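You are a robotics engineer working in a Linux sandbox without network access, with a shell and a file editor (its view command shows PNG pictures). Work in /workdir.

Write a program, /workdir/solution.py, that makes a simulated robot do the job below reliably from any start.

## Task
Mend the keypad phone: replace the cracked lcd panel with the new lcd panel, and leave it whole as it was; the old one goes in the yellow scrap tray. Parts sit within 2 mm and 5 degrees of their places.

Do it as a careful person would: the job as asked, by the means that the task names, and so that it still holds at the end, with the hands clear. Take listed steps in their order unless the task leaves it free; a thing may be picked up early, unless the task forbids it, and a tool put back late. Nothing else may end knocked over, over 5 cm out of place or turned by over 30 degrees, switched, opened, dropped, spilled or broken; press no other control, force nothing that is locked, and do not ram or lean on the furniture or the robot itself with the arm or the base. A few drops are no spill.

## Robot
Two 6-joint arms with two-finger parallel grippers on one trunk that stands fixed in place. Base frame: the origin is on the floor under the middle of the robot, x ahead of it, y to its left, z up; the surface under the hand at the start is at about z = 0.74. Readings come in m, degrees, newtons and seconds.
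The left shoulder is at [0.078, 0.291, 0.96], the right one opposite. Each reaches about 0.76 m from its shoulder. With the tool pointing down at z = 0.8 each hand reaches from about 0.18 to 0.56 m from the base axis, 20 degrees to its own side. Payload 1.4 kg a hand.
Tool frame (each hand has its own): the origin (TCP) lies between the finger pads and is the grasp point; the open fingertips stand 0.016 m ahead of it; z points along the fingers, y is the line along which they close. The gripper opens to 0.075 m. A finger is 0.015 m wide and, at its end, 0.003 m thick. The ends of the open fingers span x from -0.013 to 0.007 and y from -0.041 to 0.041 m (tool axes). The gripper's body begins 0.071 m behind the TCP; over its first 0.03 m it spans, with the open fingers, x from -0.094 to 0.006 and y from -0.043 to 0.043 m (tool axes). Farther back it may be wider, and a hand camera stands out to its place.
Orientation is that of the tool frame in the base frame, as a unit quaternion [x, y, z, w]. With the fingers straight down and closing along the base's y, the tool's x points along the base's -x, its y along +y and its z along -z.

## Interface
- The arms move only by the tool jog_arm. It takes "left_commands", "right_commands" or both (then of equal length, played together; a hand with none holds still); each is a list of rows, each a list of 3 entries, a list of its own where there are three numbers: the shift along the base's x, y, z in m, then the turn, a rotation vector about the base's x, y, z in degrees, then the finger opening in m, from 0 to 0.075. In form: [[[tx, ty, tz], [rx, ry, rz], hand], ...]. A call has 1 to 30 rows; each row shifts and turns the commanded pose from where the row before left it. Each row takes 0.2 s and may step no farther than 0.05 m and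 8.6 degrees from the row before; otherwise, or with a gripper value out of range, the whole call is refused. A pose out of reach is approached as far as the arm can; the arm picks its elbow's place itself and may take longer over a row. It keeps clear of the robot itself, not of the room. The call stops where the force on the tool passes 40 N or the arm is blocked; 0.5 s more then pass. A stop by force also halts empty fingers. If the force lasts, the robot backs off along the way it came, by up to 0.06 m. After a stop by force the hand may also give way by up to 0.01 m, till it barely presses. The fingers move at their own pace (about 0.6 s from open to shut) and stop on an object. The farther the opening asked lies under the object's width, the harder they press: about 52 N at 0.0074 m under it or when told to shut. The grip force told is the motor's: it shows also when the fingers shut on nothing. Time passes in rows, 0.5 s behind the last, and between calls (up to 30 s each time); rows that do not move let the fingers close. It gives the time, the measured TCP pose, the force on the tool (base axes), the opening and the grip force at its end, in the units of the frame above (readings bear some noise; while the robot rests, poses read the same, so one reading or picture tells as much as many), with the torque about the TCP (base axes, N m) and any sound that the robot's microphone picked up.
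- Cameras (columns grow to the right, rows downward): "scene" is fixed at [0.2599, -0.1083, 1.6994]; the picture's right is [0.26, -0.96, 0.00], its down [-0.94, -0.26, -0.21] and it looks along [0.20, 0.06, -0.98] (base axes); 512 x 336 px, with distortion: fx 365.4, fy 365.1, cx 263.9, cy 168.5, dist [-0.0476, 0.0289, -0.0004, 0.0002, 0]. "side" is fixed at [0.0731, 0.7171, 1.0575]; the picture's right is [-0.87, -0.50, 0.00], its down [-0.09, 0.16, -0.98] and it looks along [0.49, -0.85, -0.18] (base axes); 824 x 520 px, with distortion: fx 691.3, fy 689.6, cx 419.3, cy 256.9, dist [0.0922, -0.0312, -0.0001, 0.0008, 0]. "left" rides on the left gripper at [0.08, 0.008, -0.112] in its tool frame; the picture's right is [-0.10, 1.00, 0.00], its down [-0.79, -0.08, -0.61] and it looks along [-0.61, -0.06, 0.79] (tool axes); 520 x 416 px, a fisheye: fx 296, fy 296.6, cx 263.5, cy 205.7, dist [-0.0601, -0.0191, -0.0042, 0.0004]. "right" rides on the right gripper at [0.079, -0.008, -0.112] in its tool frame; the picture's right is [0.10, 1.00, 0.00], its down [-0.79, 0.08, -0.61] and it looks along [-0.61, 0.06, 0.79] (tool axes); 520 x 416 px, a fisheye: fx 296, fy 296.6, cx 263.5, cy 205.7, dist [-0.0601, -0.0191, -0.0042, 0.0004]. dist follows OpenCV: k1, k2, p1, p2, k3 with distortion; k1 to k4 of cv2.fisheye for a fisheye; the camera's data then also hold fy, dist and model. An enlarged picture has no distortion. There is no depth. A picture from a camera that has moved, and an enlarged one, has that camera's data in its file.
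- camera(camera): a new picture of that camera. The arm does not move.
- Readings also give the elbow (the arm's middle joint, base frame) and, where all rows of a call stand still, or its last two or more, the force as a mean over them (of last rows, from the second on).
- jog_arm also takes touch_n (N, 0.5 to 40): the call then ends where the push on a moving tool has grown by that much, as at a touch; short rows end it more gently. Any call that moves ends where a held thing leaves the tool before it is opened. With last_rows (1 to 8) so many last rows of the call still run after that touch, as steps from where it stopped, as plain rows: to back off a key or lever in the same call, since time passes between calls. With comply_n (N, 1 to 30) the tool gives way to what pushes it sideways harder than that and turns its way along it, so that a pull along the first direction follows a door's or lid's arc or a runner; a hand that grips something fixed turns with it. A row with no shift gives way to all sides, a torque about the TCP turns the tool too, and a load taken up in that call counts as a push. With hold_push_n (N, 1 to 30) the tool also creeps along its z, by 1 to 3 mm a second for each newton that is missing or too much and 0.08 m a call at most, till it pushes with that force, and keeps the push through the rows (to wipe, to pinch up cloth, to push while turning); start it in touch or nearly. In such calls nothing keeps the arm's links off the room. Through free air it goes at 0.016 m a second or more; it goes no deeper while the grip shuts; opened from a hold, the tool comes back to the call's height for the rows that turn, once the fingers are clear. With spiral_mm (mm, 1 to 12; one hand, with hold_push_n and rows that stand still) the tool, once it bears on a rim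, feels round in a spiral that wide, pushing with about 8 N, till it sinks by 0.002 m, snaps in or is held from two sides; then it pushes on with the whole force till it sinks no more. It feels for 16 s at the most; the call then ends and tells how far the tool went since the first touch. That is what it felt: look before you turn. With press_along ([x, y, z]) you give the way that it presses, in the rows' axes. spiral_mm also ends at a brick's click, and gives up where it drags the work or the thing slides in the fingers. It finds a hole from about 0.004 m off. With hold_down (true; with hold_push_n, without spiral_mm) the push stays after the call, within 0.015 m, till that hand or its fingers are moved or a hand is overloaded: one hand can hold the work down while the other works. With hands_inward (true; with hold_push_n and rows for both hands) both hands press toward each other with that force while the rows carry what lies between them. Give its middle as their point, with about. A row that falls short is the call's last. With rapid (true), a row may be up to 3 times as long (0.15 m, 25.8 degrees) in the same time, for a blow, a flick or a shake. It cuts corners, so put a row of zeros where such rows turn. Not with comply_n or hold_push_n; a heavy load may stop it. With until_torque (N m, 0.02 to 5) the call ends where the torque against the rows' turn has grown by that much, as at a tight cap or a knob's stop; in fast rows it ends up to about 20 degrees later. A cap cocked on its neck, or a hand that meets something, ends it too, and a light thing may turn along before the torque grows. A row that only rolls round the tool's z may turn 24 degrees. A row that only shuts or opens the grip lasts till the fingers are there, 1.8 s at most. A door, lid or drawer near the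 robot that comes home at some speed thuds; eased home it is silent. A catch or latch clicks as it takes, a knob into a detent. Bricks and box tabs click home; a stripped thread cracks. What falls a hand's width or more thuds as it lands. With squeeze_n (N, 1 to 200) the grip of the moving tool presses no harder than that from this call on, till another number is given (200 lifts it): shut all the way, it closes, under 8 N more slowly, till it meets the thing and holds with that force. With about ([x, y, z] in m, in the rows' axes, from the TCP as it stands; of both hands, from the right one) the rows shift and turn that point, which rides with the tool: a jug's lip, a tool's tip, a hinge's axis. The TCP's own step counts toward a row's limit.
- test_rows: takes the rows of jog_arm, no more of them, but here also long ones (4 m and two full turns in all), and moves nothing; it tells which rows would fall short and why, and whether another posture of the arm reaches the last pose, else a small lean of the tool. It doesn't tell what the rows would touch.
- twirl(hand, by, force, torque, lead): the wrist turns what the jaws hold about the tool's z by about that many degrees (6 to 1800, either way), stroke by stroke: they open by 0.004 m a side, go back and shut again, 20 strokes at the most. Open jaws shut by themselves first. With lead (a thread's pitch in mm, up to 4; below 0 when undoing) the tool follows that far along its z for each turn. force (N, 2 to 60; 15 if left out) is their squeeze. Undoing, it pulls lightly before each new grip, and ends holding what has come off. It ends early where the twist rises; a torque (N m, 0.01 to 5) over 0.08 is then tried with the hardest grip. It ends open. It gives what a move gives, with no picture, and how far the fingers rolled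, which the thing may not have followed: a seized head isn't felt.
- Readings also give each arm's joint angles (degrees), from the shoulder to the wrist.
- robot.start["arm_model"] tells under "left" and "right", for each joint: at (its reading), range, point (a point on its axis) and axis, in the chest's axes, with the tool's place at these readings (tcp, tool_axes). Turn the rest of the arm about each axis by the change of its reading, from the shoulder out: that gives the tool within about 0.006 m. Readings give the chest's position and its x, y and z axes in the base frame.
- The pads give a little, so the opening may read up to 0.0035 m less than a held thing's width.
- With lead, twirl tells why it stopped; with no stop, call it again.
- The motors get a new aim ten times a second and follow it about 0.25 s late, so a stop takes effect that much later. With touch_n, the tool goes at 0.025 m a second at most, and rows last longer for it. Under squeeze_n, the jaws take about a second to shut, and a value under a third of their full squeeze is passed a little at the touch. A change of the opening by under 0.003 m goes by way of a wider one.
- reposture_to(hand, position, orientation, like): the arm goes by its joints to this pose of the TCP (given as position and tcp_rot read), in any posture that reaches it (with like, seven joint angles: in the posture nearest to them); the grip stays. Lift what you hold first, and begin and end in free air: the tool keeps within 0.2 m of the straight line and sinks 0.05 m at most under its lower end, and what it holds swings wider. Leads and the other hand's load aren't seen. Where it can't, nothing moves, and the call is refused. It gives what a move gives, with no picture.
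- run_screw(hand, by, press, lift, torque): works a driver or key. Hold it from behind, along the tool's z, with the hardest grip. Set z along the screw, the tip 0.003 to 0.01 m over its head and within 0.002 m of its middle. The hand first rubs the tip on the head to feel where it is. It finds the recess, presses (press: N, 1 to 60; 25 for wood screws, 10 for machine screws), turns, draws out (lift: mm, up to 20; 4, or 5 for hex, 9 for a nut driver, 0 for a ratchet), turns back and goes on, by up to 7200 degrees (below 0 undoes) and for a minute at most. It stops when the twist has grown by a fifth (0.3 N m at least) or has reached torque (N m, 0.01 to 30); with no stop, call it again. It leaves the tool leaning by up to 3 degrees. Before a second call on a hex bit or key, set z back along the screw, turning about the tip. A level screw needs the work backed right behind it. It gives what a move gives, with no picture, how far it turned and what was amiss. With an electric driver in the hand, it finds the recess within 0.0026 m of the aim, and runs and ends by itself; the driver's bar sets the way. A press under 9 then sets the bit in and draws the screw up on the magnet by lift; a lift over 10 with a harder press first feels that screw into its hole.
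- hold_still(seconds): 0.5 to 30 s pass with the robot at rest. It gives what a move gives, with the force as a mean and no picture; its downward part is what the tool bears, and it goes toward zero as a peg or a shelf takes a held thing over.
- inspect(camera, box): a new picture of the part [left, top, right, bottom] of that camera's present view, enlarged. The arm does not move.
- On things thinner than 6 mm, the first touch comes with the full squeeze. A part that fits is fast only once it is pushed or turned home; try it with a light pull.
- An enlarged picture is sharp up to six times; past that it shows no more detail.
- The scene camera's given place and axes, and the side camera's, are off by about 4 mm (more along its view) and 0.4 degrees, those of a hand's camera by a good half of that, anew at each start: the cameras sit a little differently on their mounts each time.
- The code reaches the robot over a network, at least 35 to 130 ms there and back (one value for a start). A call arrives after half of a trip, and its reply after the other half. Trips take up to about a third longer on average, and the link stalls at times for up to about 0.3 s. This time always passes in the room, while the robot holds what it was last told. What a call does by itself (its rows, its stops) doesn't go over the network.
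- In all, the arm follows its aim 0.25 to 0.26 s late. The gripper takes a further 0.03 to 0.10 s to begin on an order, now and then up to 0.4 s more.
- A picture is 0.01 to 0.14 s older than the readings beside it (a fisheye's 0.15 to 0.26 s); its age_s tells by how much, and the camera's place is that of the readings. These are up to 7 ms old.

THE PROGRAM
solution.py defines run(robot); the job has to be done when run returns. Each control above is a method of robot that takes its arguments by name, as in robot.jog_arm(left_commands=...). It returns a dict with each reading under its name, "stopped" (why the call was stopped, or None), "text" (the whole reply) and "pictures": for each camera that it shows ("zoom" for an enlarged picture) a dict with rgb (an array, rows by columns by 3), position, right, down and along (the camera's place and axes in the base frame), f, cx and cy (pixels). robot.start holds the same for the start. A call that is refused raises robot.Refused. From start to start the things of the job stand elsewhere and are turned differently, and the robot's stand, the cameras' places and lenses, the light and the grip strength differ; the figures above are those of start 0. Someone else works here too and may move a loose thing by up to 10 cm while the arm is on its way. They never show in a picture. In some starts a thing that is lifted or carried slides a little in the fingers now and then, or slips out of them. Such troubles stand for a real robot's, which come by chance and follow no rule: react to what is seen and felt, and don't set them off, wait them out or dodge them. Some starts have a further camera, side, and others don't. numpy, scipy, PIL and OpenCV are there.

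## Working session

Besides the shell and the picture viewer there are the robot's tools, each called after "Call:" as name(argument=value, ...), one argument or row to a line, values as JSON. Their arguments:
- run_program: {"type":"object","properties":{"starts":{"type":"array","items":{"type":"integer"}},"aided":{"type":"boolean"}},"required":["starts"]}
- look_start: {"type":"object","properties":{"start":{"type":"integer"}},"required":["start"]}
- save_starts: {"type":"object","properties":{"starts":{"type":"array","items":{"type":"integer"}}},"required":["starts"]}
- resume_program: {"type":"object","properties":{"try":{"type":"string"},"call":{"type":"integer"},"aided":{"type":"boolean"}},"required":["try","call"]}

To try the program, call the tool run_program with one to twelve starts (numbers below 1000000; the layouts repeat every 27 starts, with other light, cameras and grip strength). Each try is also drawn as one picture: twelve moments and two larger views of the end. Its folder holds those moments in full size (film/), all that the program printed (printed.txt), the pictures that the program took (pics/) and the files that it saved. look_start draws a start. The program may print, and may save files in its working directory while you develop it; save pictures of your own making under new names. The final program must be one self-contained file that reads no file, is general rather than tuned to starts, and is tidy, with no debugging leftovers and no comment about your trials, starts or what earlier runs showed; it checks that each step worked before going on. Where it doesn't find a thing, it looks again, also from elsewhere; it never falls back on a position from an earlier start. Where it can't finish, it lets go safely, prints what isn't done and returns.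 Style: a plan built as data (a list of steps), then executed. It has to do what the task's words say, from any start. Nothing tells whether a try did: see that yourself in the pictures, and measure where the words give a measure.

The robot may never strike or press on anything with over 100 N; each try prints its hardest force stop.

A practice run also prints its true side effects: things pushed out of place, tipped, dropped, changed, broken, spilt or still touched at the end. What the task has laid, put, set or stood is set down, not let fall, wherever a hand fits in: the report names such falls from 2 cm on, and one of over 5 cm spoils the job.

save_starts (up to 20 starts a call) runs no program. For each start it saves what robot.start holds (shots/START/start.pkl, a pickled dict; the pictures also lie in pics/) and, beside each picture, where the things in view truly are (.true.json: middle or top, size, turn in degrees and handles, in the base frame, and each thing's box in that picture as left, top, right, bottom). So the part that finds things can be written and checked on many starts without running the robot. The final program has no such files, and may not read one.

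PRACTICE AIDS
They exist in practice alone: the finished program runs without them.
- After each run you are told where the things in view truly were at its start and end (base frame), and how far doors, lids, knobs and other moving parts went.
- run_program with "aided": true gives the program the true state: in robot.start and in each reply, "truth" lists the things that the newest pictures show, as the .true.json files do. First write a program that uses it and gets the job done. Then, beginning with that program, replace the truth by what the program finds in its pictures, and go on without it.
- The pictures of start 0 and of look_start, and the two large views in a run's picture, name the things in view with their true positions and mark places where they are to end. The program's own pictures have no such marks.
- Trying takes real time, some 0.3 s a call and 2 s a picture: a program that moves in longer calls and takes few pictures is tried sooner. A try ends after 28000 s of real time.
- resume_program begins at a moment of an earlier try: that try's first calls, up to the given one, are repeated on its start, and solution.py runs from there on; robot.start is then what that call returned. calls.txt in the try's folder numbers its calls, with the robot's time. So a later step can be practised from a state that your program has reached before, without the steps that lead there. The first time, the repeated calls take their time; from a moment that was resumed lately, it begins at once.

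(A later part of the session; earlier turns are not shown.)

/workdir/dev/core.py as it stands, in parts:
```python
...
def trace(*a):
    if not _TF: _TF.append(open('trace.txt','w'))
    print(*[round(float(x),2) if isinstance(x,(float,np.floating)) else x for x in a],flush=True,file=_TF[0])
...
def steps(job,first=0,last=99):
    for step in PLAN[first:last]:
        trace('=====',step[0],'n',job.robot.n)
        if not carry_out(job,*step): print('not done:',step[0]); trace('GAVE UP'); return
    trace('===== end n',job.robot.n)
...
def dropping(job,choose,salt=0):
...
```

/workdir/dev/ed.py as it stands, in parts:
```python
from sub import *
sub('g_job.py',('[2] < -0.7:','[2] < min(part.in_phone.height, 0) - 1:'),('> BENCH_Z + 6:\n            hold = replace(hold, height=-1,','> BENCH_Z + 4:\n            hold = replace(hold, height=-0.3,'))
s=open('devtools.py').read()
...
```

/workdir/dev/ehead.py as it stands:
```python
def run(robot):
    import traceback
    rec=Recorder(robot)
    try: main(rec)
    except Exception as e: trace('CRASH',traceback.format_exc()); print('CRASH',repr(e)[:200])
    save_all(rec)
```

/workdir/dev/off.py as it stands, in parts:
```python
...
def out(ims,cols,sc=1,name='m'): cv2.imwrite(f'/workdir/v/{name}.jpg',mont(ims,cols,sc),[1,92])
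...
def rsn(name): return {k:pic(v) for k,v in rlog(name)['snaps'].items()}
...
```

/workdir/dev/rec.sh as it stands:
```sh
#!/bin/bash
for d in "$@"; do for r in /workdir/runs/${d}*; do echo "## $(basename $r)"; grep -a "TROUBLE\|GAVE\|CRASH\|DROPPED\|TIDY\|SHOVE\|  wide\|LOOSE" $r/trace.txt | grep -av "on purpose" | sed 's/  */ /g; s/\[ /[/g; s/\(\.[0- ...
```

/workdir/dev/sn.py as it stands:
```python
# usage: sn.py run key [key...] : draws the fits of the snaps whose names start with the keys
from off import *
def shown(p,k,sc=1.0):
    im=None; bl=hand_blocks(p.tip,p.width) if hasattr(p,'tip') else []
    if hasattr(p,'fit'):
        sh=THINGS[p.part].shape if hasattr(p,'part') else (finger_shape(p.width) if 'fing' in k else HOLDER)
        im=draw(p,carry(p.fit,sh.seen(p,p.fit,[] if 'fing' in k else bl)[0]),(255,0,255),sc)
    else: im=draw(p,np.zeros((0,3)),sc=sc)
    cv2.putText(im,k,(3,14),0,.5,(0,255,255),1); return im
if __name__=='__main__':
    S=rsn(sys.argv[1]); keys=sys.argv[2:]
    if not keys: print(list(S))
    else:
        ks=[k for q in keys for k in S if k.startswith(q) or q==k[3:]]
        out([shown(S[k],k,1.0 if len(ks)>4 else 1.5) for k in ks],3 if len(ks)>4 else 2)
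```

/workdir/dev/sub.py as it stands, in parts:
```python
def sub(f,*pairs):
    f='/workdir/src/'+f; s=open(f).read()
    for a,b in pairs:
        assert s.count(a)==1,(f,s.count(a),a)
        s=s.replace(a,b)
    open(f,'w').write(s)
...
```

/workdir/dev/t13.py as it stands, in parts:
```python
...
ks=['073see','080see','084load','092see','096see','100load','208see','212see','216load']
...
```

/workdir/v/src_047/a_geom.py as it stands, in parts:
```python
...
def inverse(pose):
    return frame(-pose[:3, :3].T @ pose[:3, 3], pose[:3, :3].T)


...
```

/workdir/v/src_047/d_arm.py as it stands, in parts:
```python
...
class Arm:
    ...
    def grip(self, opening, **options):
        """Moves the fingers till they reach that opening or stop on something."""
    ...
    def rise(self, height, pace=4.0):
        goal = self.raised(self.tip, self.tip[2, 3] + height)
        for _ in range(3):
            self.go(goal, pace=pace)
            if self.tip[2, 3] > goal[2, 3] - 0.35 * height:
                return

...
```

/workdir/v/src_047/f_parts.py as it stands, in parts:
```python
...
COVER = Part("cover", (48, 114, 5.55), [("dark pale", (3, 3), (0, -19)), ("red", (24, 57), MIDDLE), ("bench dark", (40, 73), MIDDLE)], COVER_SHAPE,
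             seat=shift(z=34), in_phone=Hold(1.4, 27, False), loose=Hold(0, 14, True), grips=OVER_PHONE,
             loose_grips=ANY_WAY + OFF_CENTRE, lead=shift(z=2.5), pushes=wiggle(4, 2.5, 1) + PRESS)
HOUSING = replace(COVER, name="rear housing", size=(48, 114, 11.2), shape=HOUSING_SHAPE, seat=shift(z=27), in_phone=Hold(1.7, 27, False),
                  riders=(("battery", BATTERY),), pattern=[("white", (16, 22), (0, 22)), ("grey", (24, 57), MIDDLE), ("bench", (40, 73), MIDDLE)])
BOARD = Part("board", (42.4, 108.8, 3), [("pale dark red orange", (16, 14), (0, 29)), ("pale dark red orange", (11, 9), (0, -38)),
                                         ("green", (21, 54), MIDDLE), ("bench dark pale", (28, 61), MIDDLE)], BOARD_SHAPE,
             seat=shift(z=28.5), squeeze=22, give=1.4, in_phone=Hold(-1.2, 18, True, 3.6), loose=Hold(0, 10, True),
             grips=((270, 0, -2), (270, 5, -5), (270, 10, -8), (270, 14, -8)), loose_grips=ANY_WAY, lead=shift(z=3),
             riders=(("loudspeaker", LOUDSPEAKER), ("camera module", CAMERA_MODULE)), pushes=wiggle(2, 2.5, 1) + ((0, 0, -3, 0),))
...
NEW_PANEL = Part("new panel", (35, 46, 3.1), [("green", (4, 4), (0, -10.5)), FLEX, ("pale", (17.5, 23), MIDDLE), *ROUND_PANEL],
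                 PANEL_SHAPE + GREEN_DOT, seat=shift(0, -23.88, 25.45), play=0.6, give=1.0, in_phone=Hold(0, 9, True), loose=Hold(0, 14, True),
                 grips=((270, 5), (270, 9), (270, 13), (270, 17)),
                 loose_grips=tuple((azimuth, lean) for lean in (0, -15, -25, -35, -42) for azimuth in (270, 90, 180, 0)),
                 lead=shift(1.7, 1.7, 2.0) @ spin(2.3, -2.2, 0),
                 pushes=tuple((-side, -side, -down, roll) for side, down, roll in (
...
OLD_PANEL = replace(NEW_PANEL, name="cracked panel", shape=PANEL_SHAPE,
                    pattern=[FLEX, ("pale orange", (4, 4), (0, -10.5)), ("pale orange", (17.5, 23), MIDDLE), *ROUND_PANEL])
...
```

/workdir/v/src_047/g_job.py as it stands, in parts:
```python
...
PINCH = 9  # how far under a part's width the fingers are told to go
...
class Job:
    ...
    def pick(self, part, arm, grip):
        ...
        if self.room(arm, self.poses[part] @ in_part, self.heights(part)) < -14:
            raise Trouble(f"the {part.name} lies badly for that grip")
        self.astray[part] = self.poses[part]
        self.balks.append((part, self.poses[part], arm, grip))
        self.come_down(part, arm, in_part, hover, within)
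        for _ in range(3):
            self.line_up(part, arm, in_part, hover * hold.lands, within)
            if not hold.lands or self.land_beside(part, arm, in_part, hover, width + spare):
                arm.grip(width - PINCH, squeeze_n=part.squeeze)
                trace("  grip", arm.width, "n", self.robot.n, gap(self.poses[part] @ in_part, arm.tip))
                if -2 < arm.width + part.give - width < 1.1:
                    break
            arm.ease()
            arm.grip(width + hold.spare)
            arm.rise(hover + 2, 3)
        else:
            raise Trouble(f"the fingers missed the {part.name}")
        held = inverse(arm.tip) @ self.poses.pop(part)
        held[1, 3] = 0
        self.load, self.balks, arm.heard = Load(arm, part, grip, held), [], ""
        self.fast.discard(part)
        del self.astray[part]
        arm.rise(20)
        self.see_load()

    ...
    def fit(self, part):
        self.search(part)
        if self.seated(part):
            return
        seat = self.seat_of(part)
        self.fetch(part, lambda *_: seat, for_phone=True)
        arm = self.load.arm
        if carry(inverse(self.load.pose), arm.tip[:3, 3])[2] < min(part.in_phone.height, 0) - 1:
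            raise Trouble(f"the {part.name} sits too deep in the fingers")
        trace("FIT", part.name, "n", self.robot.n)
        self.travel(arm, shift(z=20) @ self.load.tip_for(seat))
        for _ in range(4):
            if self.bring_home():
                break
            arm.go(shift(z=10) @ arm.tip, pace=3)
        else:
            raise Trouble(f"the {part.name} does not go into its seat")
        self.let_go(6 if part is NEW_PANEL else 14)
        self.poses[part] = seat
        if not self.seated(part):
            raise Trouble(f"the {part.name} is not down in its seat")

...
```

```bash
cd /workdir && python3 - <<'E'
import glob,re,collections,numpy as np
np.set_printoptions(precision=2,suppress=True)
D=collections.defaultdict(list)
for f in glob.glob('runs/047*/trace.txt'):
    step=None;cur=None;k=0
    for l in open(f):
        if l.startswith('====='): step=l[6:18];k=0
        if l.startswith('PICK'): k+=1; cur=(step,min(k,2)); e=None; first=True; looks=0
        if l.startswith('  lined') and cur: looks+=1
        if l.startswith('  landed'): e=[float(x) for x in re.findall(r'-?\d+\.\d+',l)]
        if l.startswith('  load') and cur:
            v=[float(x) for x in re.findall(r'-?\d+\.\d+',l)]; D[cur].append((e[:6] if e else [np.nan]*6)+[v[0],v[1],v[4],v[10],looks]); cur=None
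for k,v in D.items(): v=np.array(v); print(k,len(v),'\n   mean',v.mean(0),'\n   sd  ',v.std(0))
E
```

```text
('take off the', 1) 16 
   mean [  nan   nan   nan   nan   nan   nan  0.88 47.37  0.08  1.93  1.12] 
   sd   [ nan  nan  nan  nan  nan  nan 0.05 0.18 0.16 0.84 0.33]
('take out the', 1) 8 
   mean [-0.55 -0.34 -0.42  0.29  0.65 -0.05  0.78 41.13 -0.02 -1.15  1.12] 
   sd   [0.9  0.28 0.2  0.15 0.59 0.41 0.05 0.11 0.14 0.7  1.05]
('put the crac', 1) 8 
   mean [-0.49  0.72  1.33  0.19 -0.09 -0.07  0.88 33.88  0.12  1.3   1.  ] 
   sd   [1.22 0.97 0.35 0.21 0.67 0.18 0.02 0.11 0.16 1.   0.71]
('put the crac', 2) 7 
   mean [  nan   nan   nan   nan   nan   nan  0.92 35.49  0.28  1.4   0.71] 
   sd   [ nan  nan  nan  nan  nan  nan 0.05 3.93 0.22 1.48 0.45]
('fit the new ', 1) 8 
   mean [  nan   nan   nan   nan   nan   nan  0.97 38.22  0.28  0.81  0.75] 
   sd   [ nan  nan  nan  nan  nan  nan 0.03 5.35 0.37 1.68 0.43]
('fit the new ', 2) 8 
   mean [ 0.75  0.02  0.71 -0.   -0.18  0.03  0.97 34.    0.33  0.99  0.5 ] 
   sd   [0.74 0.53 0.32 0.23 0.24 0.12 0.04 0.17 0.15 0.83 0.5 ]
('put the boar', 1) 8 
   mean [-0.16  0.77  1.24  0.08  0.33 -0.05  0.79 41.14  0.04  1.4   0.25] 
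   sd   [1.03 0.92 0.37 0.17 0.17 0.13 0.05 0.12 0.25 0.9  0.43]
('snap the rea', 1) 8 
   mean [-0.24  1.24  1.09  0.46  0.84 -0.17  0.83 47.27  0.23  0.99  0.25] 
   sd   [0.57 0.4  0.27 0.21 0.32 0.09 0.07 0.21 0.11 0.63 0.43]
('snap the cov', 1) 8 
   mean [-0.11  0.05  0.48  0.43  0.72 -0.09  0.9  47.52  0.49 -0.04  0.38] 
   sd   [0.5  0.33 0.37 0.17 0.32 0.14 0.02 0.18 0.31 0.97 0.48]
('snap the cov', 2) 1 
   mean [ 1.13  0.7  -0.03  0.12 -0.28  0.01  0.88 47.6   0.5  -0.61  0.  ] 
   sd   [0. 0. 0. 0. 0. 0. 0. 0. 0. 0. 0.]
```

```bash
cd /workdir && python3 - <<'E'
import sys; sys.path.insert(0,'dev')
from sub import *
sub('g_job.py',('''                arm.grip(width - PINCH, squeeze_n=part.squeeze)
''','''                held = inverse(arm.tip) @ self.poses[part]
                arm.grip(width - PINCH, squeeze_n=part.squeeze)
'''),
('''        held = inverse(arm.tip) @ self.poses.pop(part)
        held[1, 3] = 0
''','''        held[1, 3] = 0
'''),
("        del self.astray[part]\n        arm.rise(20)","        del self.poses[part], self.astray[part]\n        arm.rise(20)"),
("min(part.in_phone.height, 0) - 1:","-1.8:"))
E
grep -n "sits too deep" -B1 src/g_job.py
cat > dev/e20.py <<'E'
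def main(robot):
    job=robot.job=Job(robot); seed=int(job.scene.rgb.sum())%100003; rng=np.random.default_rng(seed)
    hit={COVER:rng.choice([1,2,9]),HOUSING:rng.choice([1,2,9]),BOARD:rng.choice([1,2,9]),OLD_PANEL:rng.choice([1,2,9,9]),NEW_PANEL:rng.choice([1,2,9])}
    trace('HITS',{k.name:int(v) for k,v in hit.items()})
    dropping(job,lambda part,n,rng: rng.uniform(0.05,1.0) if n==hit[part] else None)
    steps(job)
E
./mk.sh dev/ehead.py dev/e20.py
```

```text
656-        if carry(inverse(self.load.pose), arm.tip[:3, 3])[2] < -1.8:
657:            raise Trouble(f"the {part.name} sits too deep in the fingers")
```

Call:
run_program(
  starts=[8,11,14,16,19,23],
)

```text
start 8: the program ran to its end; ended at 1409 s after 1099 calls; force stops 0; side effects: none; picture: runs/048_start8/film.png
truly, at the start (base frame, m): new lcd panel middle [0.422, -0.123, 0.742], turned -74.0 degrees; front housing middle [0.53, 0.042, 0.768], turned -90.0 degrees; rear housing middle [0.53, 0.042, 0.772], turned -90.0 degrees; red back cover middle [0.53, 0.042, 0.777], turned -90.0 degrees; scrap tray top [0.602, -0.131, 0.744], turned -60.0 degrees; purple cell middle [0.455, -0.283, 0.772], turned 98.0 degrees; purple cell middle [0.455, -0.333, 0.772], turned 145.0 degrees; purple cell middle [0.505, -0.283, 0.772], turned -90.0 degrees; purple cell middle [0.505, -0.333, 0.772], turned -43.0 degrees; purple cell middle [0.455, -0.383, 0.772], turned -168.0 degrees; yellow scrap tray middle [0.602, -0.131, 0.752], turned -60.0 degrees; purple cell middle [0.505, -0.383, 0.772], turned 4.0 degrees; purple cell middle [0.455, -0.433, 0.772], turned -121.0 degrees; purple cell middle [0.505, -0.433, 0.772], turned 51.0 degrees; blue control board middle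 [0.59, -0.358, 0.755], turned -92.0 degrees
truly, at the end (base frame, m): new lcd panel middle [0.53, 0.018, 0.767], turned -90.0 degrees; front housing middle [0.53, 0.042, 0.768], turned -90.0 degrees; rear housing middle [0.53, 0.042, 0.772], turned -90.0 degrees; red back cover middle [0.53, 0.042, 0.777], turned -90.0 degrees; cracked lcd panel middle [0.596, -0.13, 0.746], turned -161.0 degrees; scrap tray top [0.602, -0.131, 0.744], turned -60.0 degrees; purple cell middle [0.455, -0.433, 0.772], turned -121.0 degrees; purple cell middle [0.455, -0.383, 0.772], turned -168.0 degrees; purple cell middle [0.455, -0.333, 0.772], turned 145.0 degrees; purple cell middle [0.505, -0.433, 0.772], turned 51.0 degrees; purple cell middle [0.455, -0.283, 0.772], turned 98.0 degrees; purple cell middle [0.505, -0.383, 0.772], turned 4.0 degrees; purple cell middle [0.505, -0.333, 0.772], turned -43.0 degrees; power bank base middle [0.515, -0.553, 0.794], turned -90.0 degrees; purple cell middle [0.505, -0.283, 0.772], turned -90.0 degrees
take out the board: dropped on purpose
put the cracked panel in the scrap tray: dropped on purpose
fit the new panel: dropped on purpose
fit the new panel: the left hand found nothing to bear on
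fit the new panel: the left arm was stopped: stopped in row 2 (left hand): the held thing left the tool; the commanded pose is now the measured one
fit the new panel: the left hand's camera does not make out the holder
fit the new panel: the left arm was stopped: stopped in row 7 (left hand): the arm was blocked; the commanded pose is now the measured one
snap the rear housing on: the left arm was stopped: stopped in row 9 (left hand): the held thing left the tool; the commanded pose is now the measured one
snap the cover on: dropped on purpose

start 11: the program ran to its end; ended at 551 s after 396 calls; force stops 0; side effects: none; picture: runs/048_start11/film.png
truly, at the start (base frame, m): new lcd panel middle [0.595, -0.139, 0.742], turned -88.0 degrees; front housing middle [0.53, 0.042, 0.768], turned -90.0 degrees; rear housing middle [0.53, 0.042, 0.772], turned -90.0 degrees; red back cover middle [0.53, 0.042, 0.777], turned -90.0 degrees; scrap tray top [0.42, 0.016, 0.744], turned -28.0 degrees; yellow scrap tray middle [0.42, 0.016, 0.752], turned -28.0 degrees; purple cell middle [0.455, -0.283, 0.772], turned 98.0 degrees; purple cell middle [0.455, -0.333, 0.772], turned 145.0 degrees; purple cell middle [0.505, -0.283, 0.772], turned -90.0 degrees; purple cell middle [0.505, -0.333, 0.772], turned -43.0 degrees; purple cell middle [0.455, -0.383, 0.772], turned -168.0 degrees; purple cell middle [0.505, -0.383, 0.772], turned 4.0 degrees; purple cell middle [0.455, -0.433, 0.772], turned -121.0 degrees; purple cell middle [0.505, -0.433, 0.772], turned 51.0 degrees; blue control board middle [0.59, -0.358, 0.755], turned -92.0 degrees
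truly, at the end (base frame, m): new lcd panel middle [0.53, 0.019, 0.767], turned -90.0 degrees; front housing middle [0.53, 0.042, 0.768], turned -90.0 degrees; rear housing middle [0.53, 0.042, 0.772], turned -90.0 degrees; red back cover middle [0.53, 0.042, 0.777], turned -90.0 degrees; cracked lcd panel middle [0.405, 0.024, 0.746], turned 142.0 degrees; scrap tray top [0.416, 0.015, 0.744], turned -29.0 degrees; purple cell middle [0.455, -0.433, 0.772], turned -121.0 degrees; purple cell middle [0.455, -0.383, 0.772], turned -168.0 degrees; purple cell middle [0.455, -0.333, 0.772], turned 145.0 degrees; purple cell middle [0.505, -0.433, 0.772], turned 51.0 degrees; purple cell middle [0.455, -0.283, 0.772], turned 98.0 degrees; purple cell middle [0.505, -0.383, 0.772], turned 4.0 degrees; purple cell middle [0.505, -0.333, 0.772], turned -43.0 degrees; power bank base middle [0.515, -0.553, 0.794], turned -90.0 degrees; purple cell middle [0.505, -0.283, 0.772], turned -90.0 degrees
take out the board: dropped on purpose
put the cracked panel in the scrap tray: dropped on purpose
snap the cover on: dropped on purpose

start 14: the program ran to its end; ended at 868 s after 678 calls; force stops 0; side effects: none; picture: runs/048_start14/film.png
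truly, at the start (base frame, m): new lcd panel middle [0.448, -0.047, 0.742], turned -57.0 degrees; front housing middle [0.53, 0.042, 0.768], turned -90.0 degrees; rear housing middle [0.53, 0.042, 0.772], turned -90.0 degrees; red back cover middle [0.53, 0.042, 0.777], turned -90.0 degrees; scrap tray top [0.575, -0.107, 0.744], turned -96.0 degrees; purple cell middle [0.455, -0.283, 0.772], turned 98.0 degrees; purple cell middle [0.505, -0.283, 0.772], turned -90.0 degrees; purple cell middle [0.455, -0.333, 0.772], turned 145.0 degrees; purple cell middle [0.505, -0.333, 0.772], turned -43.0 degrees; yellow scrap tray middle [0.575, -0.107, 0.752], turned -96.0 degrees; purple cell middle [0.455, -0.383, 0.772], turned -168.0 degrees; purple cell middle [0.505, -0.383, 0.772], turned 4.0 degrees; purple cell middle [0.455, -0.433, 0.772], turned -121.0 degrees; purple cell middle [0.505, -0.433, 0.772], turned 51.0 degrees; blue control board middle [0.59, -0.358, 0.755], turned -92.0 degrees
truly, at the end (base frame, m): new lcd panel middle [0.53, 0.018, 0.767], turned -90.0 degrees; green main board middle [0.53, 0.042, 0.771], turned -90.0 degrees; white flat battery middle [0.53, 0.062, 0.775], turned -90.0 degrees; front housing middle [0.53, 0.042, 0.768], turned -90.0 degrees; rear housing middle [0.53, 0.042, 0.772], turned -90.0 degrees; red back cover middle [0.46, 0.055, 0.743], turned -89.0 degrees; cracked lcd panel middle [0.569, -0.114, 0.746], turned -160.0 degrees; scrap tray top [0.575, -0.107, 0.744], turned -96.0 degrees; yellow scrap tray middle [0.575, -0.107, 0.752], turned -96.0 degrees; purple cell middle [0.455, -0.283, 0.772], turned 98.0 degrees; purple cell middle [0.505, -0.283, 0.772], turned -90.0 degrees; purple cell middle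 [0.455, -0.433, 0.772], turned -121.0 degrees; leaflet middle [0.793, 0.026, 0.873], turned -93.0 degrees; purple cell middle [0.455, -0.383, 0.772], turned -168.0 degrees; purple cell middle [0.455, -0.333, 0.772], turned 145.0 degrees; purple cell middle [0.505, -0.433, 0.772], turned 51.0 degrees
take off the cover: dropped on purpose
take off the cover: the cover is not where it was
take off the cover: the cover is not where it was
take off the cover: the cover is not where it was
take off the cover: the cover is not where it was
take off the rear housing: dropped on purpose
take off the rear housing: the fingers missed the rear housing
take off the rear housing: the fingers missed the rear housing
fit the new panel: dropped on purpose
put the board back: dropped on purpose
snap the cover on: the cover is not where it was
snap the cover on: the cover is not where it was
snap the cover on: the cover is not where it was
snap the cover on: the cover is not where it was
snap the cover on: the cover is not where it was
snap the cover on: the cover is not where it was
snap the cover on: the cover is not where it was
not done: snap the cover on

start 16: the program ran to its end; ended at 674 s after 477 calls; force stops 1, the hardest at 40 N; side effects: none; picture: runs/048_start16/film.png
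truly, at the start (base frame, m): new lcd panel middle [0.43, -0.149, 0.742], turned -105.0 degrees; front housing middle [0.53, 0.042, 0.768], turned -90.0 degrees; rear housing middle [0.53, 0.042, 0.772], turned -90.0 degrees; red back cover middle [0.53, 0.042, 0.777], turned -90.0 degrees; scrap tray top [0.571, -0.118, 0.744], turned -65.0 degrees; purple cell middle [0.455, -0.283, 0.772], turned 98.0 degrees; purple cell middle [0.455, -0.333, 0.772], turned 145.0 degrees; purple cell middle [0.505, -0.283, 0.772], turned -90.0 degrees; purple cell middle [0.505, -0.333, 0.772], turned -43.0 degrees; purple cell middle [0.455, -0.383, 0.772], turned -168.0 degrees; yellow scrap tray middle [0.571, -0.118, 0.752], turned -65.0 degrees; purple cell middle [0.505, -0.383, 0.772], turned 4.0 degrees; purple cell middle [0.455, -0.433, 0.772], turned -121.0 degrees; purple cell middle [0.505, -0.433, 0.772], turned 51.0 degrees; blue control board middle [0.59, -0.358, 0.755], turned -92.0 degrees
truly, at the end (base frame, m): new lcd panel middle [0.53, 0.018, 0.767], turned -90.0 degrees; front housing middle [0.53, 0.042, 0.768], turned -90.0 degrees; rear housing middle [0.53, 0.042, 0.772], turned -90.0 degrees; red back cover middle [0.53, 0.042, 0.777], turned -90.0 degrees; cracked lcd panel middle [0.566, -0.118, 0.746], turned -161.0 degrees; scrap tray top [0.571, -0.118, 0.744], turned -65.0 degrees; purple cell middle [0.455, -0.433, 0.772], turned -121.0 degrees; purple cell middle [0.455, -0.383, 0.772], turned -168.0 degrees; purple cell middle [0.455, -0.333, 0.772], turned 145.0 degrees; purple cell middle [0.505, -0.433, 0.772], turned 51.0 degrees; purple cell middle [0.455, -0.283, 0.772], turned 98.0 degrees; purple cell middle [0.505, -0.383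, 0.772], turned 4.0 degrees; purple cell middle [0.505, -0.333, 0.772], turned -43.0 degrees; power bank base middle [0.515, -0.553, 0.794], turned -90.0 degrees; purple cell middle [0.505, -0.283, 0.772], turned -90.0 degrees
take off the cover: dropped on purpose
fit the new panel: dropped on purpose
snap the rear housing on: the left arm was stopped: stopped in row 12 (left hand): the force on the tool passed its limit at 40 N (the readings are from after the stop); the commanded pose is now the measured one

start 19: the program ran to its end; ended at 539 s after 404 calls; force stops 0; side effects: none; picture: runs/048_start19/film.png
truly, at the start (base frame, m): new lcd panel middle [0.41, -0.064, 0.742], turned -101.0 degrees; front housing middle [0.53, 0.042, 0.768], turned -90.0 degrees; rear housing middle [0.53, 0.042, 0.772], turned -90.0 degrees; red back cover middle [0.53, 0.042, 0.777], turned -90.0 degrees; scrap tray top [0.595, -0.143, 0.744], turned -108.0 degrees; purple cell middle [0.455, -0.283, 0.772], turned 98.0 degrees; purple cell middle [0.505, -0.283, 0.772], turned -90.0 degrees; purple cell middle [0.455, -0.333, 0.772], turned 145.0 degrees; purple cell middle [0.505, -0.333, 0.772], turned -43.0 degrees; purple cell middle [0.455, -0.383, 0.772], turned -168.0 degrees; yellow scrap tray middle [0.595, -0.143, 0.752], turned -108.0 degrees; purple cell middle [0.505, -0.383, 0.772], turned 4.0 degrees; purple cell middle [0.455, -0.433, 0.772], turned -121.0 degrees; purple cell middle [0.505, -0.433, 0.772], turned 51.0 degrees; blue control board middle [0.59, -0.358, 0.755], turned -92.0 degrees
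truly, at the end (base frame, m): new lcd panel middle [0.53, 0.018, 0.767], turned -90.0 degrees; front housing middle [0.53, 0.042, 0.768], turned -90.0 degrees; rear housing middle [0.53, 0.042, 0.772], turned -90.0 degrees; red back cover middle [0.53, 0.042, 0.777], turned -90.0 degrees; cracked lcd panel middle [0.588, -0.15, 0.746], turned -163.0 degrees; scrap tray top [0.595, -0.143, 0.744], turned -108.0 degrees; purple cell middle [0.455, -0.433, 0.772], turned -121.0 degrees; purple cell middle [0.455, -0.383, 0.772], turned -168.0 degrees; purple cell middle [0.455, -0.333, 0.772], turned 145.0 degrees; purple cell middle [0.505, -0.433, 0.772], turned 51.0 degrees; purple cell middle [0.455, -0.283, 0.772], turned 98.0 degrees; purple cell middle [0.505, -0.383, 0.772], turned 4.0 degrees; purple cell middle [0.505, -0.333, 0.772], turned -43.0 degrees; power bank base middle [0.515, -0.553, 0.794], turned -90.0 degrees; purple cell middle [0.505, -0.283, 0.772], turned -90.0 degrees
take off the cover: dropped on purpose
put the board back: dropped on purpose

start 23: the program ran to its end; ended at 402 s after 289 calls; force stops 0; side effects: none; picture: runs/048_start23/film.png
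truly, at the start (base frame, m): new lcd panel middle [0.391, 0.053, 0.742], turned -107.0 degrees; front housing middle [0.53, 0.143, 0.768], turned -90.0 degrees; rear housing middle [0.53, 0.143, 0.772], turned -90.0 degrees; red back cover middle [0.53, 0.143, 0.777], turned -90.0 degrees; scrap tray top [0.582, -0.082, 0.744], turned -71.0 degrees; purple cell middle [0.455, -0.183, 0.772], turned 98.0 degrees; purple cell middle [0.455, -0.233, 0.772], turned 145.0 degrees; purple cell middle [0.505, -0.182, 0.772], turned -90.0 degrees; purple cell middle [0.455, -0.282, 0.772], turned -168.0 degrees; purple cell middle [0.505, -0.233, 0.772], turned -43.0 degrees; purple cell middle [0.505, -0.282, 0.772], turned 4.0 degrees; yellow scrap tray middle [0.582, -0.082, 0.752], turned -71.0 degrees; purple cell middle [0.455, -0.333, 0.772], turned -121.0 degrees; purple cell middle [0.505, -0.333, 0.772], turned 51.0 degrees; blue control board middle [0.59, -0.257, 0.755], turned -92.0 degrees
truly, at the end (base frame, m): new lcd panel middle [0.53, 0.118, 0.767], turned -90.0 degrees; front housing middle [0.53, 0.143, 0.768], turned -90.0 degrees; rear housing middle [0.53, 0.143, 0.772], turned -90.0 degrees; red back cover middle [0.53, 0.143, 0.777], turned -90.0 degrees; cracked lcd panel middle [0.575, -0.084, 0.746], turned -156.0 degrees; scrap tray top [0.582, -0.082, 0.744], turned -71.0 degrees; purple cell middle [0.455, -0.333, 0.772], turned -121.0 degrees; purple cell middle [0.455, -0.282, 0.772], turned -168.0 degrees; power bank base middle [0.515, -0.453, 0.794], turned -90.0 degrees; purple cell middle [0.505, -0.333, 0.772], turned 51.0 degrees; purple cell middle [0.455, -0.233, 0.772], turned 145.0 degrees; purple cell middle [0.505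, -0.282, 0.772], turned 4.0 degrees; purple cell middle [0.455, -0.183, 0.772], turned 98.0 degrees; purple cell middle [0.505, -0.233, 0.772], turned -43.0 degrees
take off the cover: dropped on purpose
```

```bash
cd /workdir && dev/rec.sh 048 | grep -av "  *wide"
```

```text
## 048_start11
DROPPED board 0.8 [-195.4 -28.6 45.7] n 84
TIDY board [-146.2 -29.7 24.6] [0.4 -0.3 -12.1] merit 2.0 right (270, 0, -2) crowding 0 n 95
DROPPED cracked panel 0.4 [-120.0 -24.4 43.6] n 180
DROPPED cover 0.0 [-207.3 111.8 51.6] n 355
TIDY cover [-214.9 115.7 -1.7] [1.1 0.2 -0.9] merit 1.9 left (270, 5) crowding 0 n 366
## 048_start14
DROPPED cover 0.1 [-36.2 31.4 46.3] n 32
TROUBLE take off the cover the cover is not where it was n 56
TROUBLE take off the cover the cover is not where it was n 97
TROUBLE take off the cover the cover is not where it was n 138
TROUBLE take off the cover the cover is not where it was n 162
TIDY cover [-71.7 14.7 1.6] [-0.2 1.0 -177.7] merit 2.0 left (270, 0) crowding 0 n 186
DROPPED rear housing 0.8 [-135.4 77.3 25.5] n 203
TIDY rear housing [-115.2 66.2 1.9] [-0.0 -8.2 -1.5] merit 1.9 left (270, 0) crowding 0.0 n 214
TROUBLE fingers missed the rear housing n 245
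TIDY rear housing [-115.6 62.8 1.7] [-0.2 -8.1 -1.9] merit 1.9 left (270, 5) crowding 0.0 n 249
TROUBLE fingers missed the rear housing n 283
TIDY rear housing [-114.2 63.6 2.0] [-0.0 -8.0 -1.6] merit 1.9 left (270, 10) crowding 0 n 287
SHOVE rear housing 2.0 left [37.0 31.9 0.0] 180.0 [-0.9 -0.1 0.0] n 287
TIDY rear housing [-145.4 59.0 -0.0] [-0.5 -0.6 4.5] merit 1.8 left (270, 14) crowding 0 n 304
DROPPED new panel 0.9 [-206.2 -20.0 20.8] n 410
TIDY new panel [-192.5 -41.6 3.4] [0.6 -2.3 -68.7] merit 2.0 left (270, 5) crowding 0 n 421
DROPPED board 0.6 [-215.1 -31.7 52.2] n 510
TIDY board [-187.9 -49.0 -0.1] [0.1 0.1 -32.6] merit 2.0 left (270, 0, -2) crowding 0 n 522
TROUBLE snap the cover on the cover is not where it was n 580
TROUBLE snap the cover on the cover is not where it was n 598
TROUBLE snap the cover on the cover is not where it was n 611
TROUBLE snap the cover on the cover is not where it was n 629
TROUBLE snap the cover on the cover is not where it was n 647
TROUBLE snap the cover on the cover is not where it was n 665
TROUBLE snap the cover on the cover is not where it was n 678
GAVE UP
## 048_start16
DROPPED cover 0.8 [-166.2 97.3 23.9] n 31
TIDY cover [-142.4 87.6 -1.7] [1.2 0.2 -0.1] merit 1.9 left (270, 5) crowding 0 n 42
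DROPPED new panel 0.5 [-84.1 -43.3 46.9] n 201
TIDY new panel [-118.3 -43.4 3.0] [0.9 -3.0 -55.8] merit 2.0 left (270, 5) crowding 0 n 212
TROUBLE left arm was stopped: stopped in row 12 (left hand): the force on the tool passed its limit at 40 N (the readings are from after the stop); th
TIDY rear housing [-222.9 89.6 -3.0] [0.6 0.4 -4.4] merit 1.9 left (270, 10) crowding 0 n 416
## 048_start19
DROPPED cover 0.7 [-164.3 99.3 22.3] n 32
TIDY cover [-142.5 87.8 -1.5] [0.5 0.2 -1.0] merit 2.0 left (270, 0) crowding 0 n 43
DROPPED board 0.7 [-24.3 -17.5 48.3] n 218
TIDY board [-57.0 -36.6 2.6] [1.0 -8.3 -7.5] merit 2.0 left (270, 0, -2) crowding 0 n 229
## 048_start23
DROPPED cover 0.9 [-207.1 67.8 19.1] n 30
TIDY cover [-179.5 61.6 -1.5] [0.7 0.3 -1.2] merit 2.0 left (270, 0) crowding 0 n 41
## 048_start8
DROPPED board 0.9 [-72.9 16.4 18.0] n 86
TIDY board [-63.7 15.1 -0.1] [-0.3 0.3 -2.4] merit 2.0 left (270, 0, -2) crowding 0 n 97
DROPPED cracked panel 0.3 [-84.8 -66.3 27.2] n 280
TIDY cracked panel [-126.2 -56.0 6.2] [-8.6 7.3 -86.0] merit 1.6 right (0, 0) crowding 0 n 291
DROPPED new panel 0.1 [-110.1 -158.8 48.9] n 362
TIDY new panel [-108.3 -167.4 0.9] [0.2 0.5 15.7] merit 2.0 right (270, 5) crowding 0 n 373
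TROUBLE fit the new panel the left hand found nothing to bear on n 523
TIDY new panel [-206.8 -42.9 5.0] [-0.3 -0.9 -135.8] merit 2.0 left (270, 5) crowding 0 n 540
TROUBLE left arm was stopped: stopped in row 2 (left hand): the held thing left the tool; the commanded pose is now the measured one n 602
TIDY new panel [11.1 -26.8 28.8] [-4.8 -2.6 -5.4] merit 1.9 left (270, 13) crowding 0 n 616
TROUBLE fit the new panel the left hand's camera does not make out the holder n 742
TIDY new panel [-215.0 -34.3 -10.6] [-0.6 7.3 -135.8] merit 2.0 left (270, 5) crowding 0 n 762
TROUBLE left arm was stopped: stopped in row 7 (left hand): the arm was blocked; the commanded pose is now the measured one n 863
TIDY new panel [-210.6 -38.8 0.5] [-0.6 -0.3 -135.8] merit 2.0 left (270, 5) crowding 0 n 883
TROUBLE left arm was stopped: stopped in row 9 (left hand): the held thing left the tool; the commanded pose is now the measured one n 1007
TIDY rear housing [-147.5 78.0 -2.9] [0.7 0.6 -0.7] merit 2.0 left (270, 0) crowding 0 n 1020
DROPPED cover 0.1 [-188.4 105.1 51.3] n 1059
TIDY cover [-201.4 113.5 -2.2] [0.8 0.2 -0.1] merit 2.0 left (270, 0) crowding 0 n 1070
```

```bash
cd /workdir/dev && grep -a -A22 "DROPPED cover" ../runs/048_start14/trace.txt | cut -c1-150 | head -30; python3 - <<'E'
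from sn import *
S=rsn('048_start14'); ks=[k for k in S if 33<int(k[:3])<58 and getattr(S[k],'part','')=='cover']; print(ks)
pick=[ks[0]]+[k for k in ks if 'see' in k][:1]+['186see']+[k for k in S if 'see' in k and 213<int(k[:3])<246][-3:]
out([shown(S[k],k,0.9) for k in pick],3)
E
```

```text
DROPPED cover 0.19 [-36.21  31.43  46.37] n 32
TROUBLE take off the cover dropped on purpose n 32
search cover 0.66 [466.00  56.00 740.00] 37.5
  outline 0.24 [458.68  68.04 786.29] 58.78 13.33
search cover 0.63 [470.00  30.00 740.00] 37.5
  outline 0.31 [474.63  18.30 729.40] 13.53 49.83
search cover 0.63 [468.00  28.00 740.00] 37.5
  outline 0.38 [434.82  46.02 856.66] -9.85 73.14
search cover 0.69 [454.00  52.00 740.00] 0.0
  outline 0.55 [459.50  51.21 722.95] 2.14 0.3
search cover 0.67 [456.00  90.00 740.00] 172.5
  outline 0.33 [479.33  78.93 716.02] 176.81 33.4
search cover 0.64 [450.00  -8.00 740.00] -7.5
  outline 0.22 [452.60 -10.33 731.56] -7.23 10.92
search cover 0.75 [444.00  60.00 740.00] -15.0
  outline 0.59 [463.77  42.08 725.78] 3.87 3.44
search cover 0.75 [468.00  58.00 740.00] 22.5
  outline 0.64 [462.91  35.02 727.08] 7.66 13.22
search cover 0.81 [444.00  60.00 740.00] -15.0
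  outline 0.59 [463.74  40.01 725.59] 4.92 5.99
search cover 0.76 [468.00  58.00 740.00] 22.5
  outline 0.61 [461.12  10.72 731.30] 14.74 37.75
search cover 0.75 [456.00  92.00 740.00] 180.0
['041found', '042found', '043found', '044found', '045found', '046found', '049found', '050found', '051found', '052found', '053found', '056wide', '056see']
```

View /workdir/v/m.jpg

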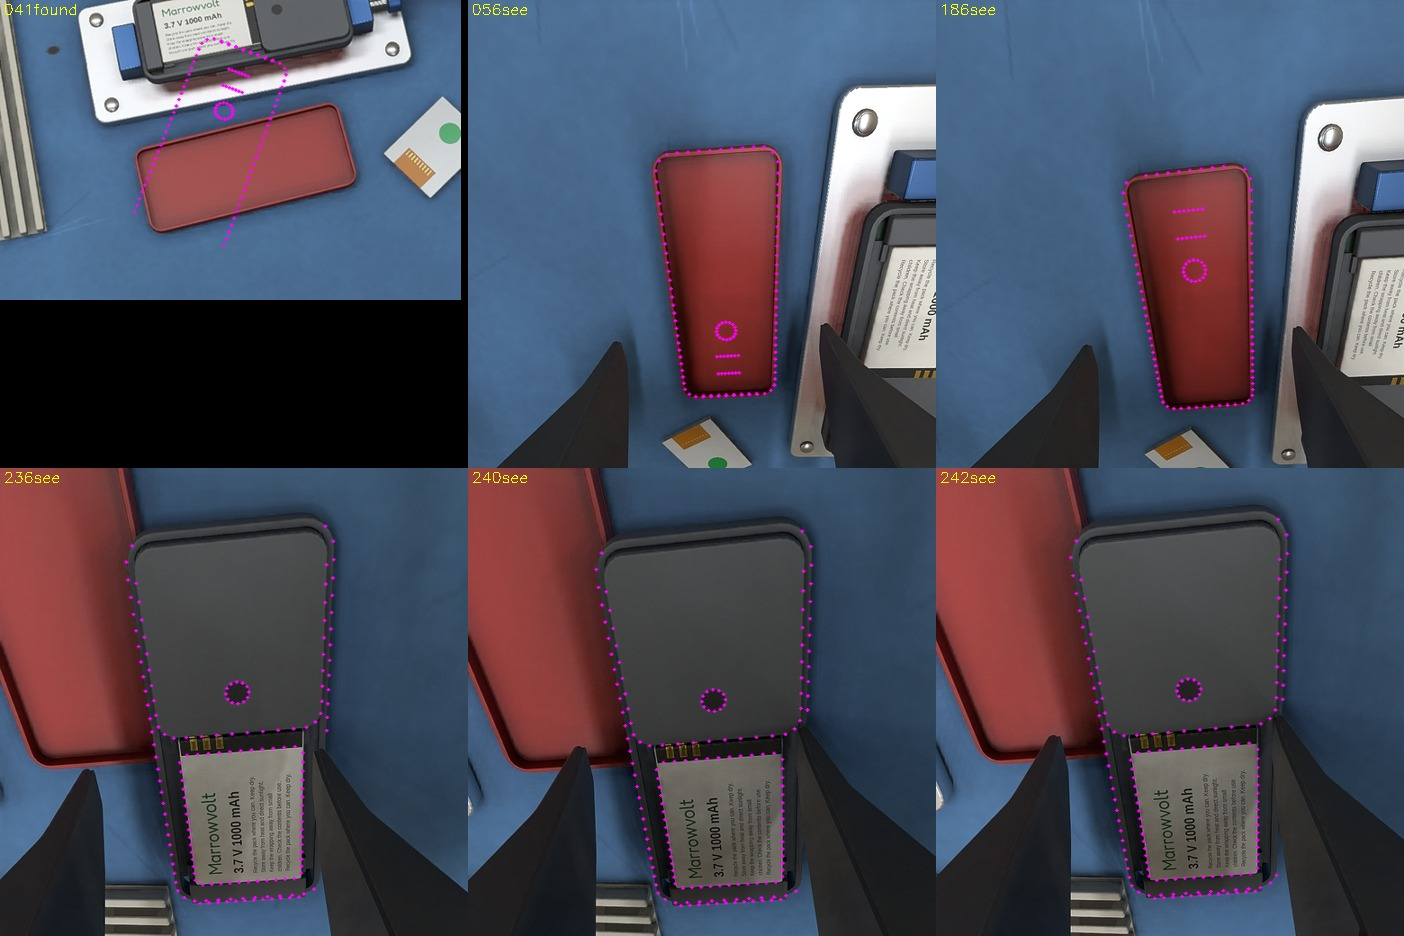

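```bash
cd /workdir && wc -l src/*.py && cat build.py && cat src/0_head.py src/z_run.py
```

```text
    6 src/0_head.py
   87 src/a_geom.py
  256 src/b_vision.py
   65 src/c_shapes.py
  295 src/d_arm.py
   94 src/e_bench.py
   81 src/f_parts.py
  716 src/g_job.py
   14 src/z_run.py
 1614 total
import glob,re,ast,sys
s=''.join(open(f).read() for f in sorted(glob.glob('/workdir/src/*.py')))
s=''.join(l for l in s.splitlines(True) if not re.match(r'\s*(trace2?|snap)\(',l))
s=re.sub(r'\n{4,}','\n\n\n',s).rstrip('\n')+'\n'
ast.parse(s); open(sys.argv[1] if len(sys.argv)>1 else '/workdir/solution.py','w').write(s); print(len(s.splitlines()),'lines')
"""Replaces the cracked lcd panel of a keypad phone that lies face down in a holder.

The cover, the rear housing and the board are laid aside, the panels are exchanged and the parts go back in.
Things are found by colour and then measured by fitting their outlines to the pictures of the hands' cameras;
the holder, which is bolted down, serves to correct the arms' readings. PLAN, at the end, lists the steps.
"""


def run(robot):
    job = Job(robot)
    for number, step in enumerate(PLAN):
        if not carry_out(job, *step):
            job.withdraw()
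            print("Not done:", "; ".join(title for title, *_ in PLAN[number:]))
            break
    else:
        print("The new panel is in, the phone is shut and the cracked panel lies in the scrap tray.")
    for name, in_place in job.in_place.items():
        if not in_place:
            print(f"Not done: the {name} was not seen in its place.")
```

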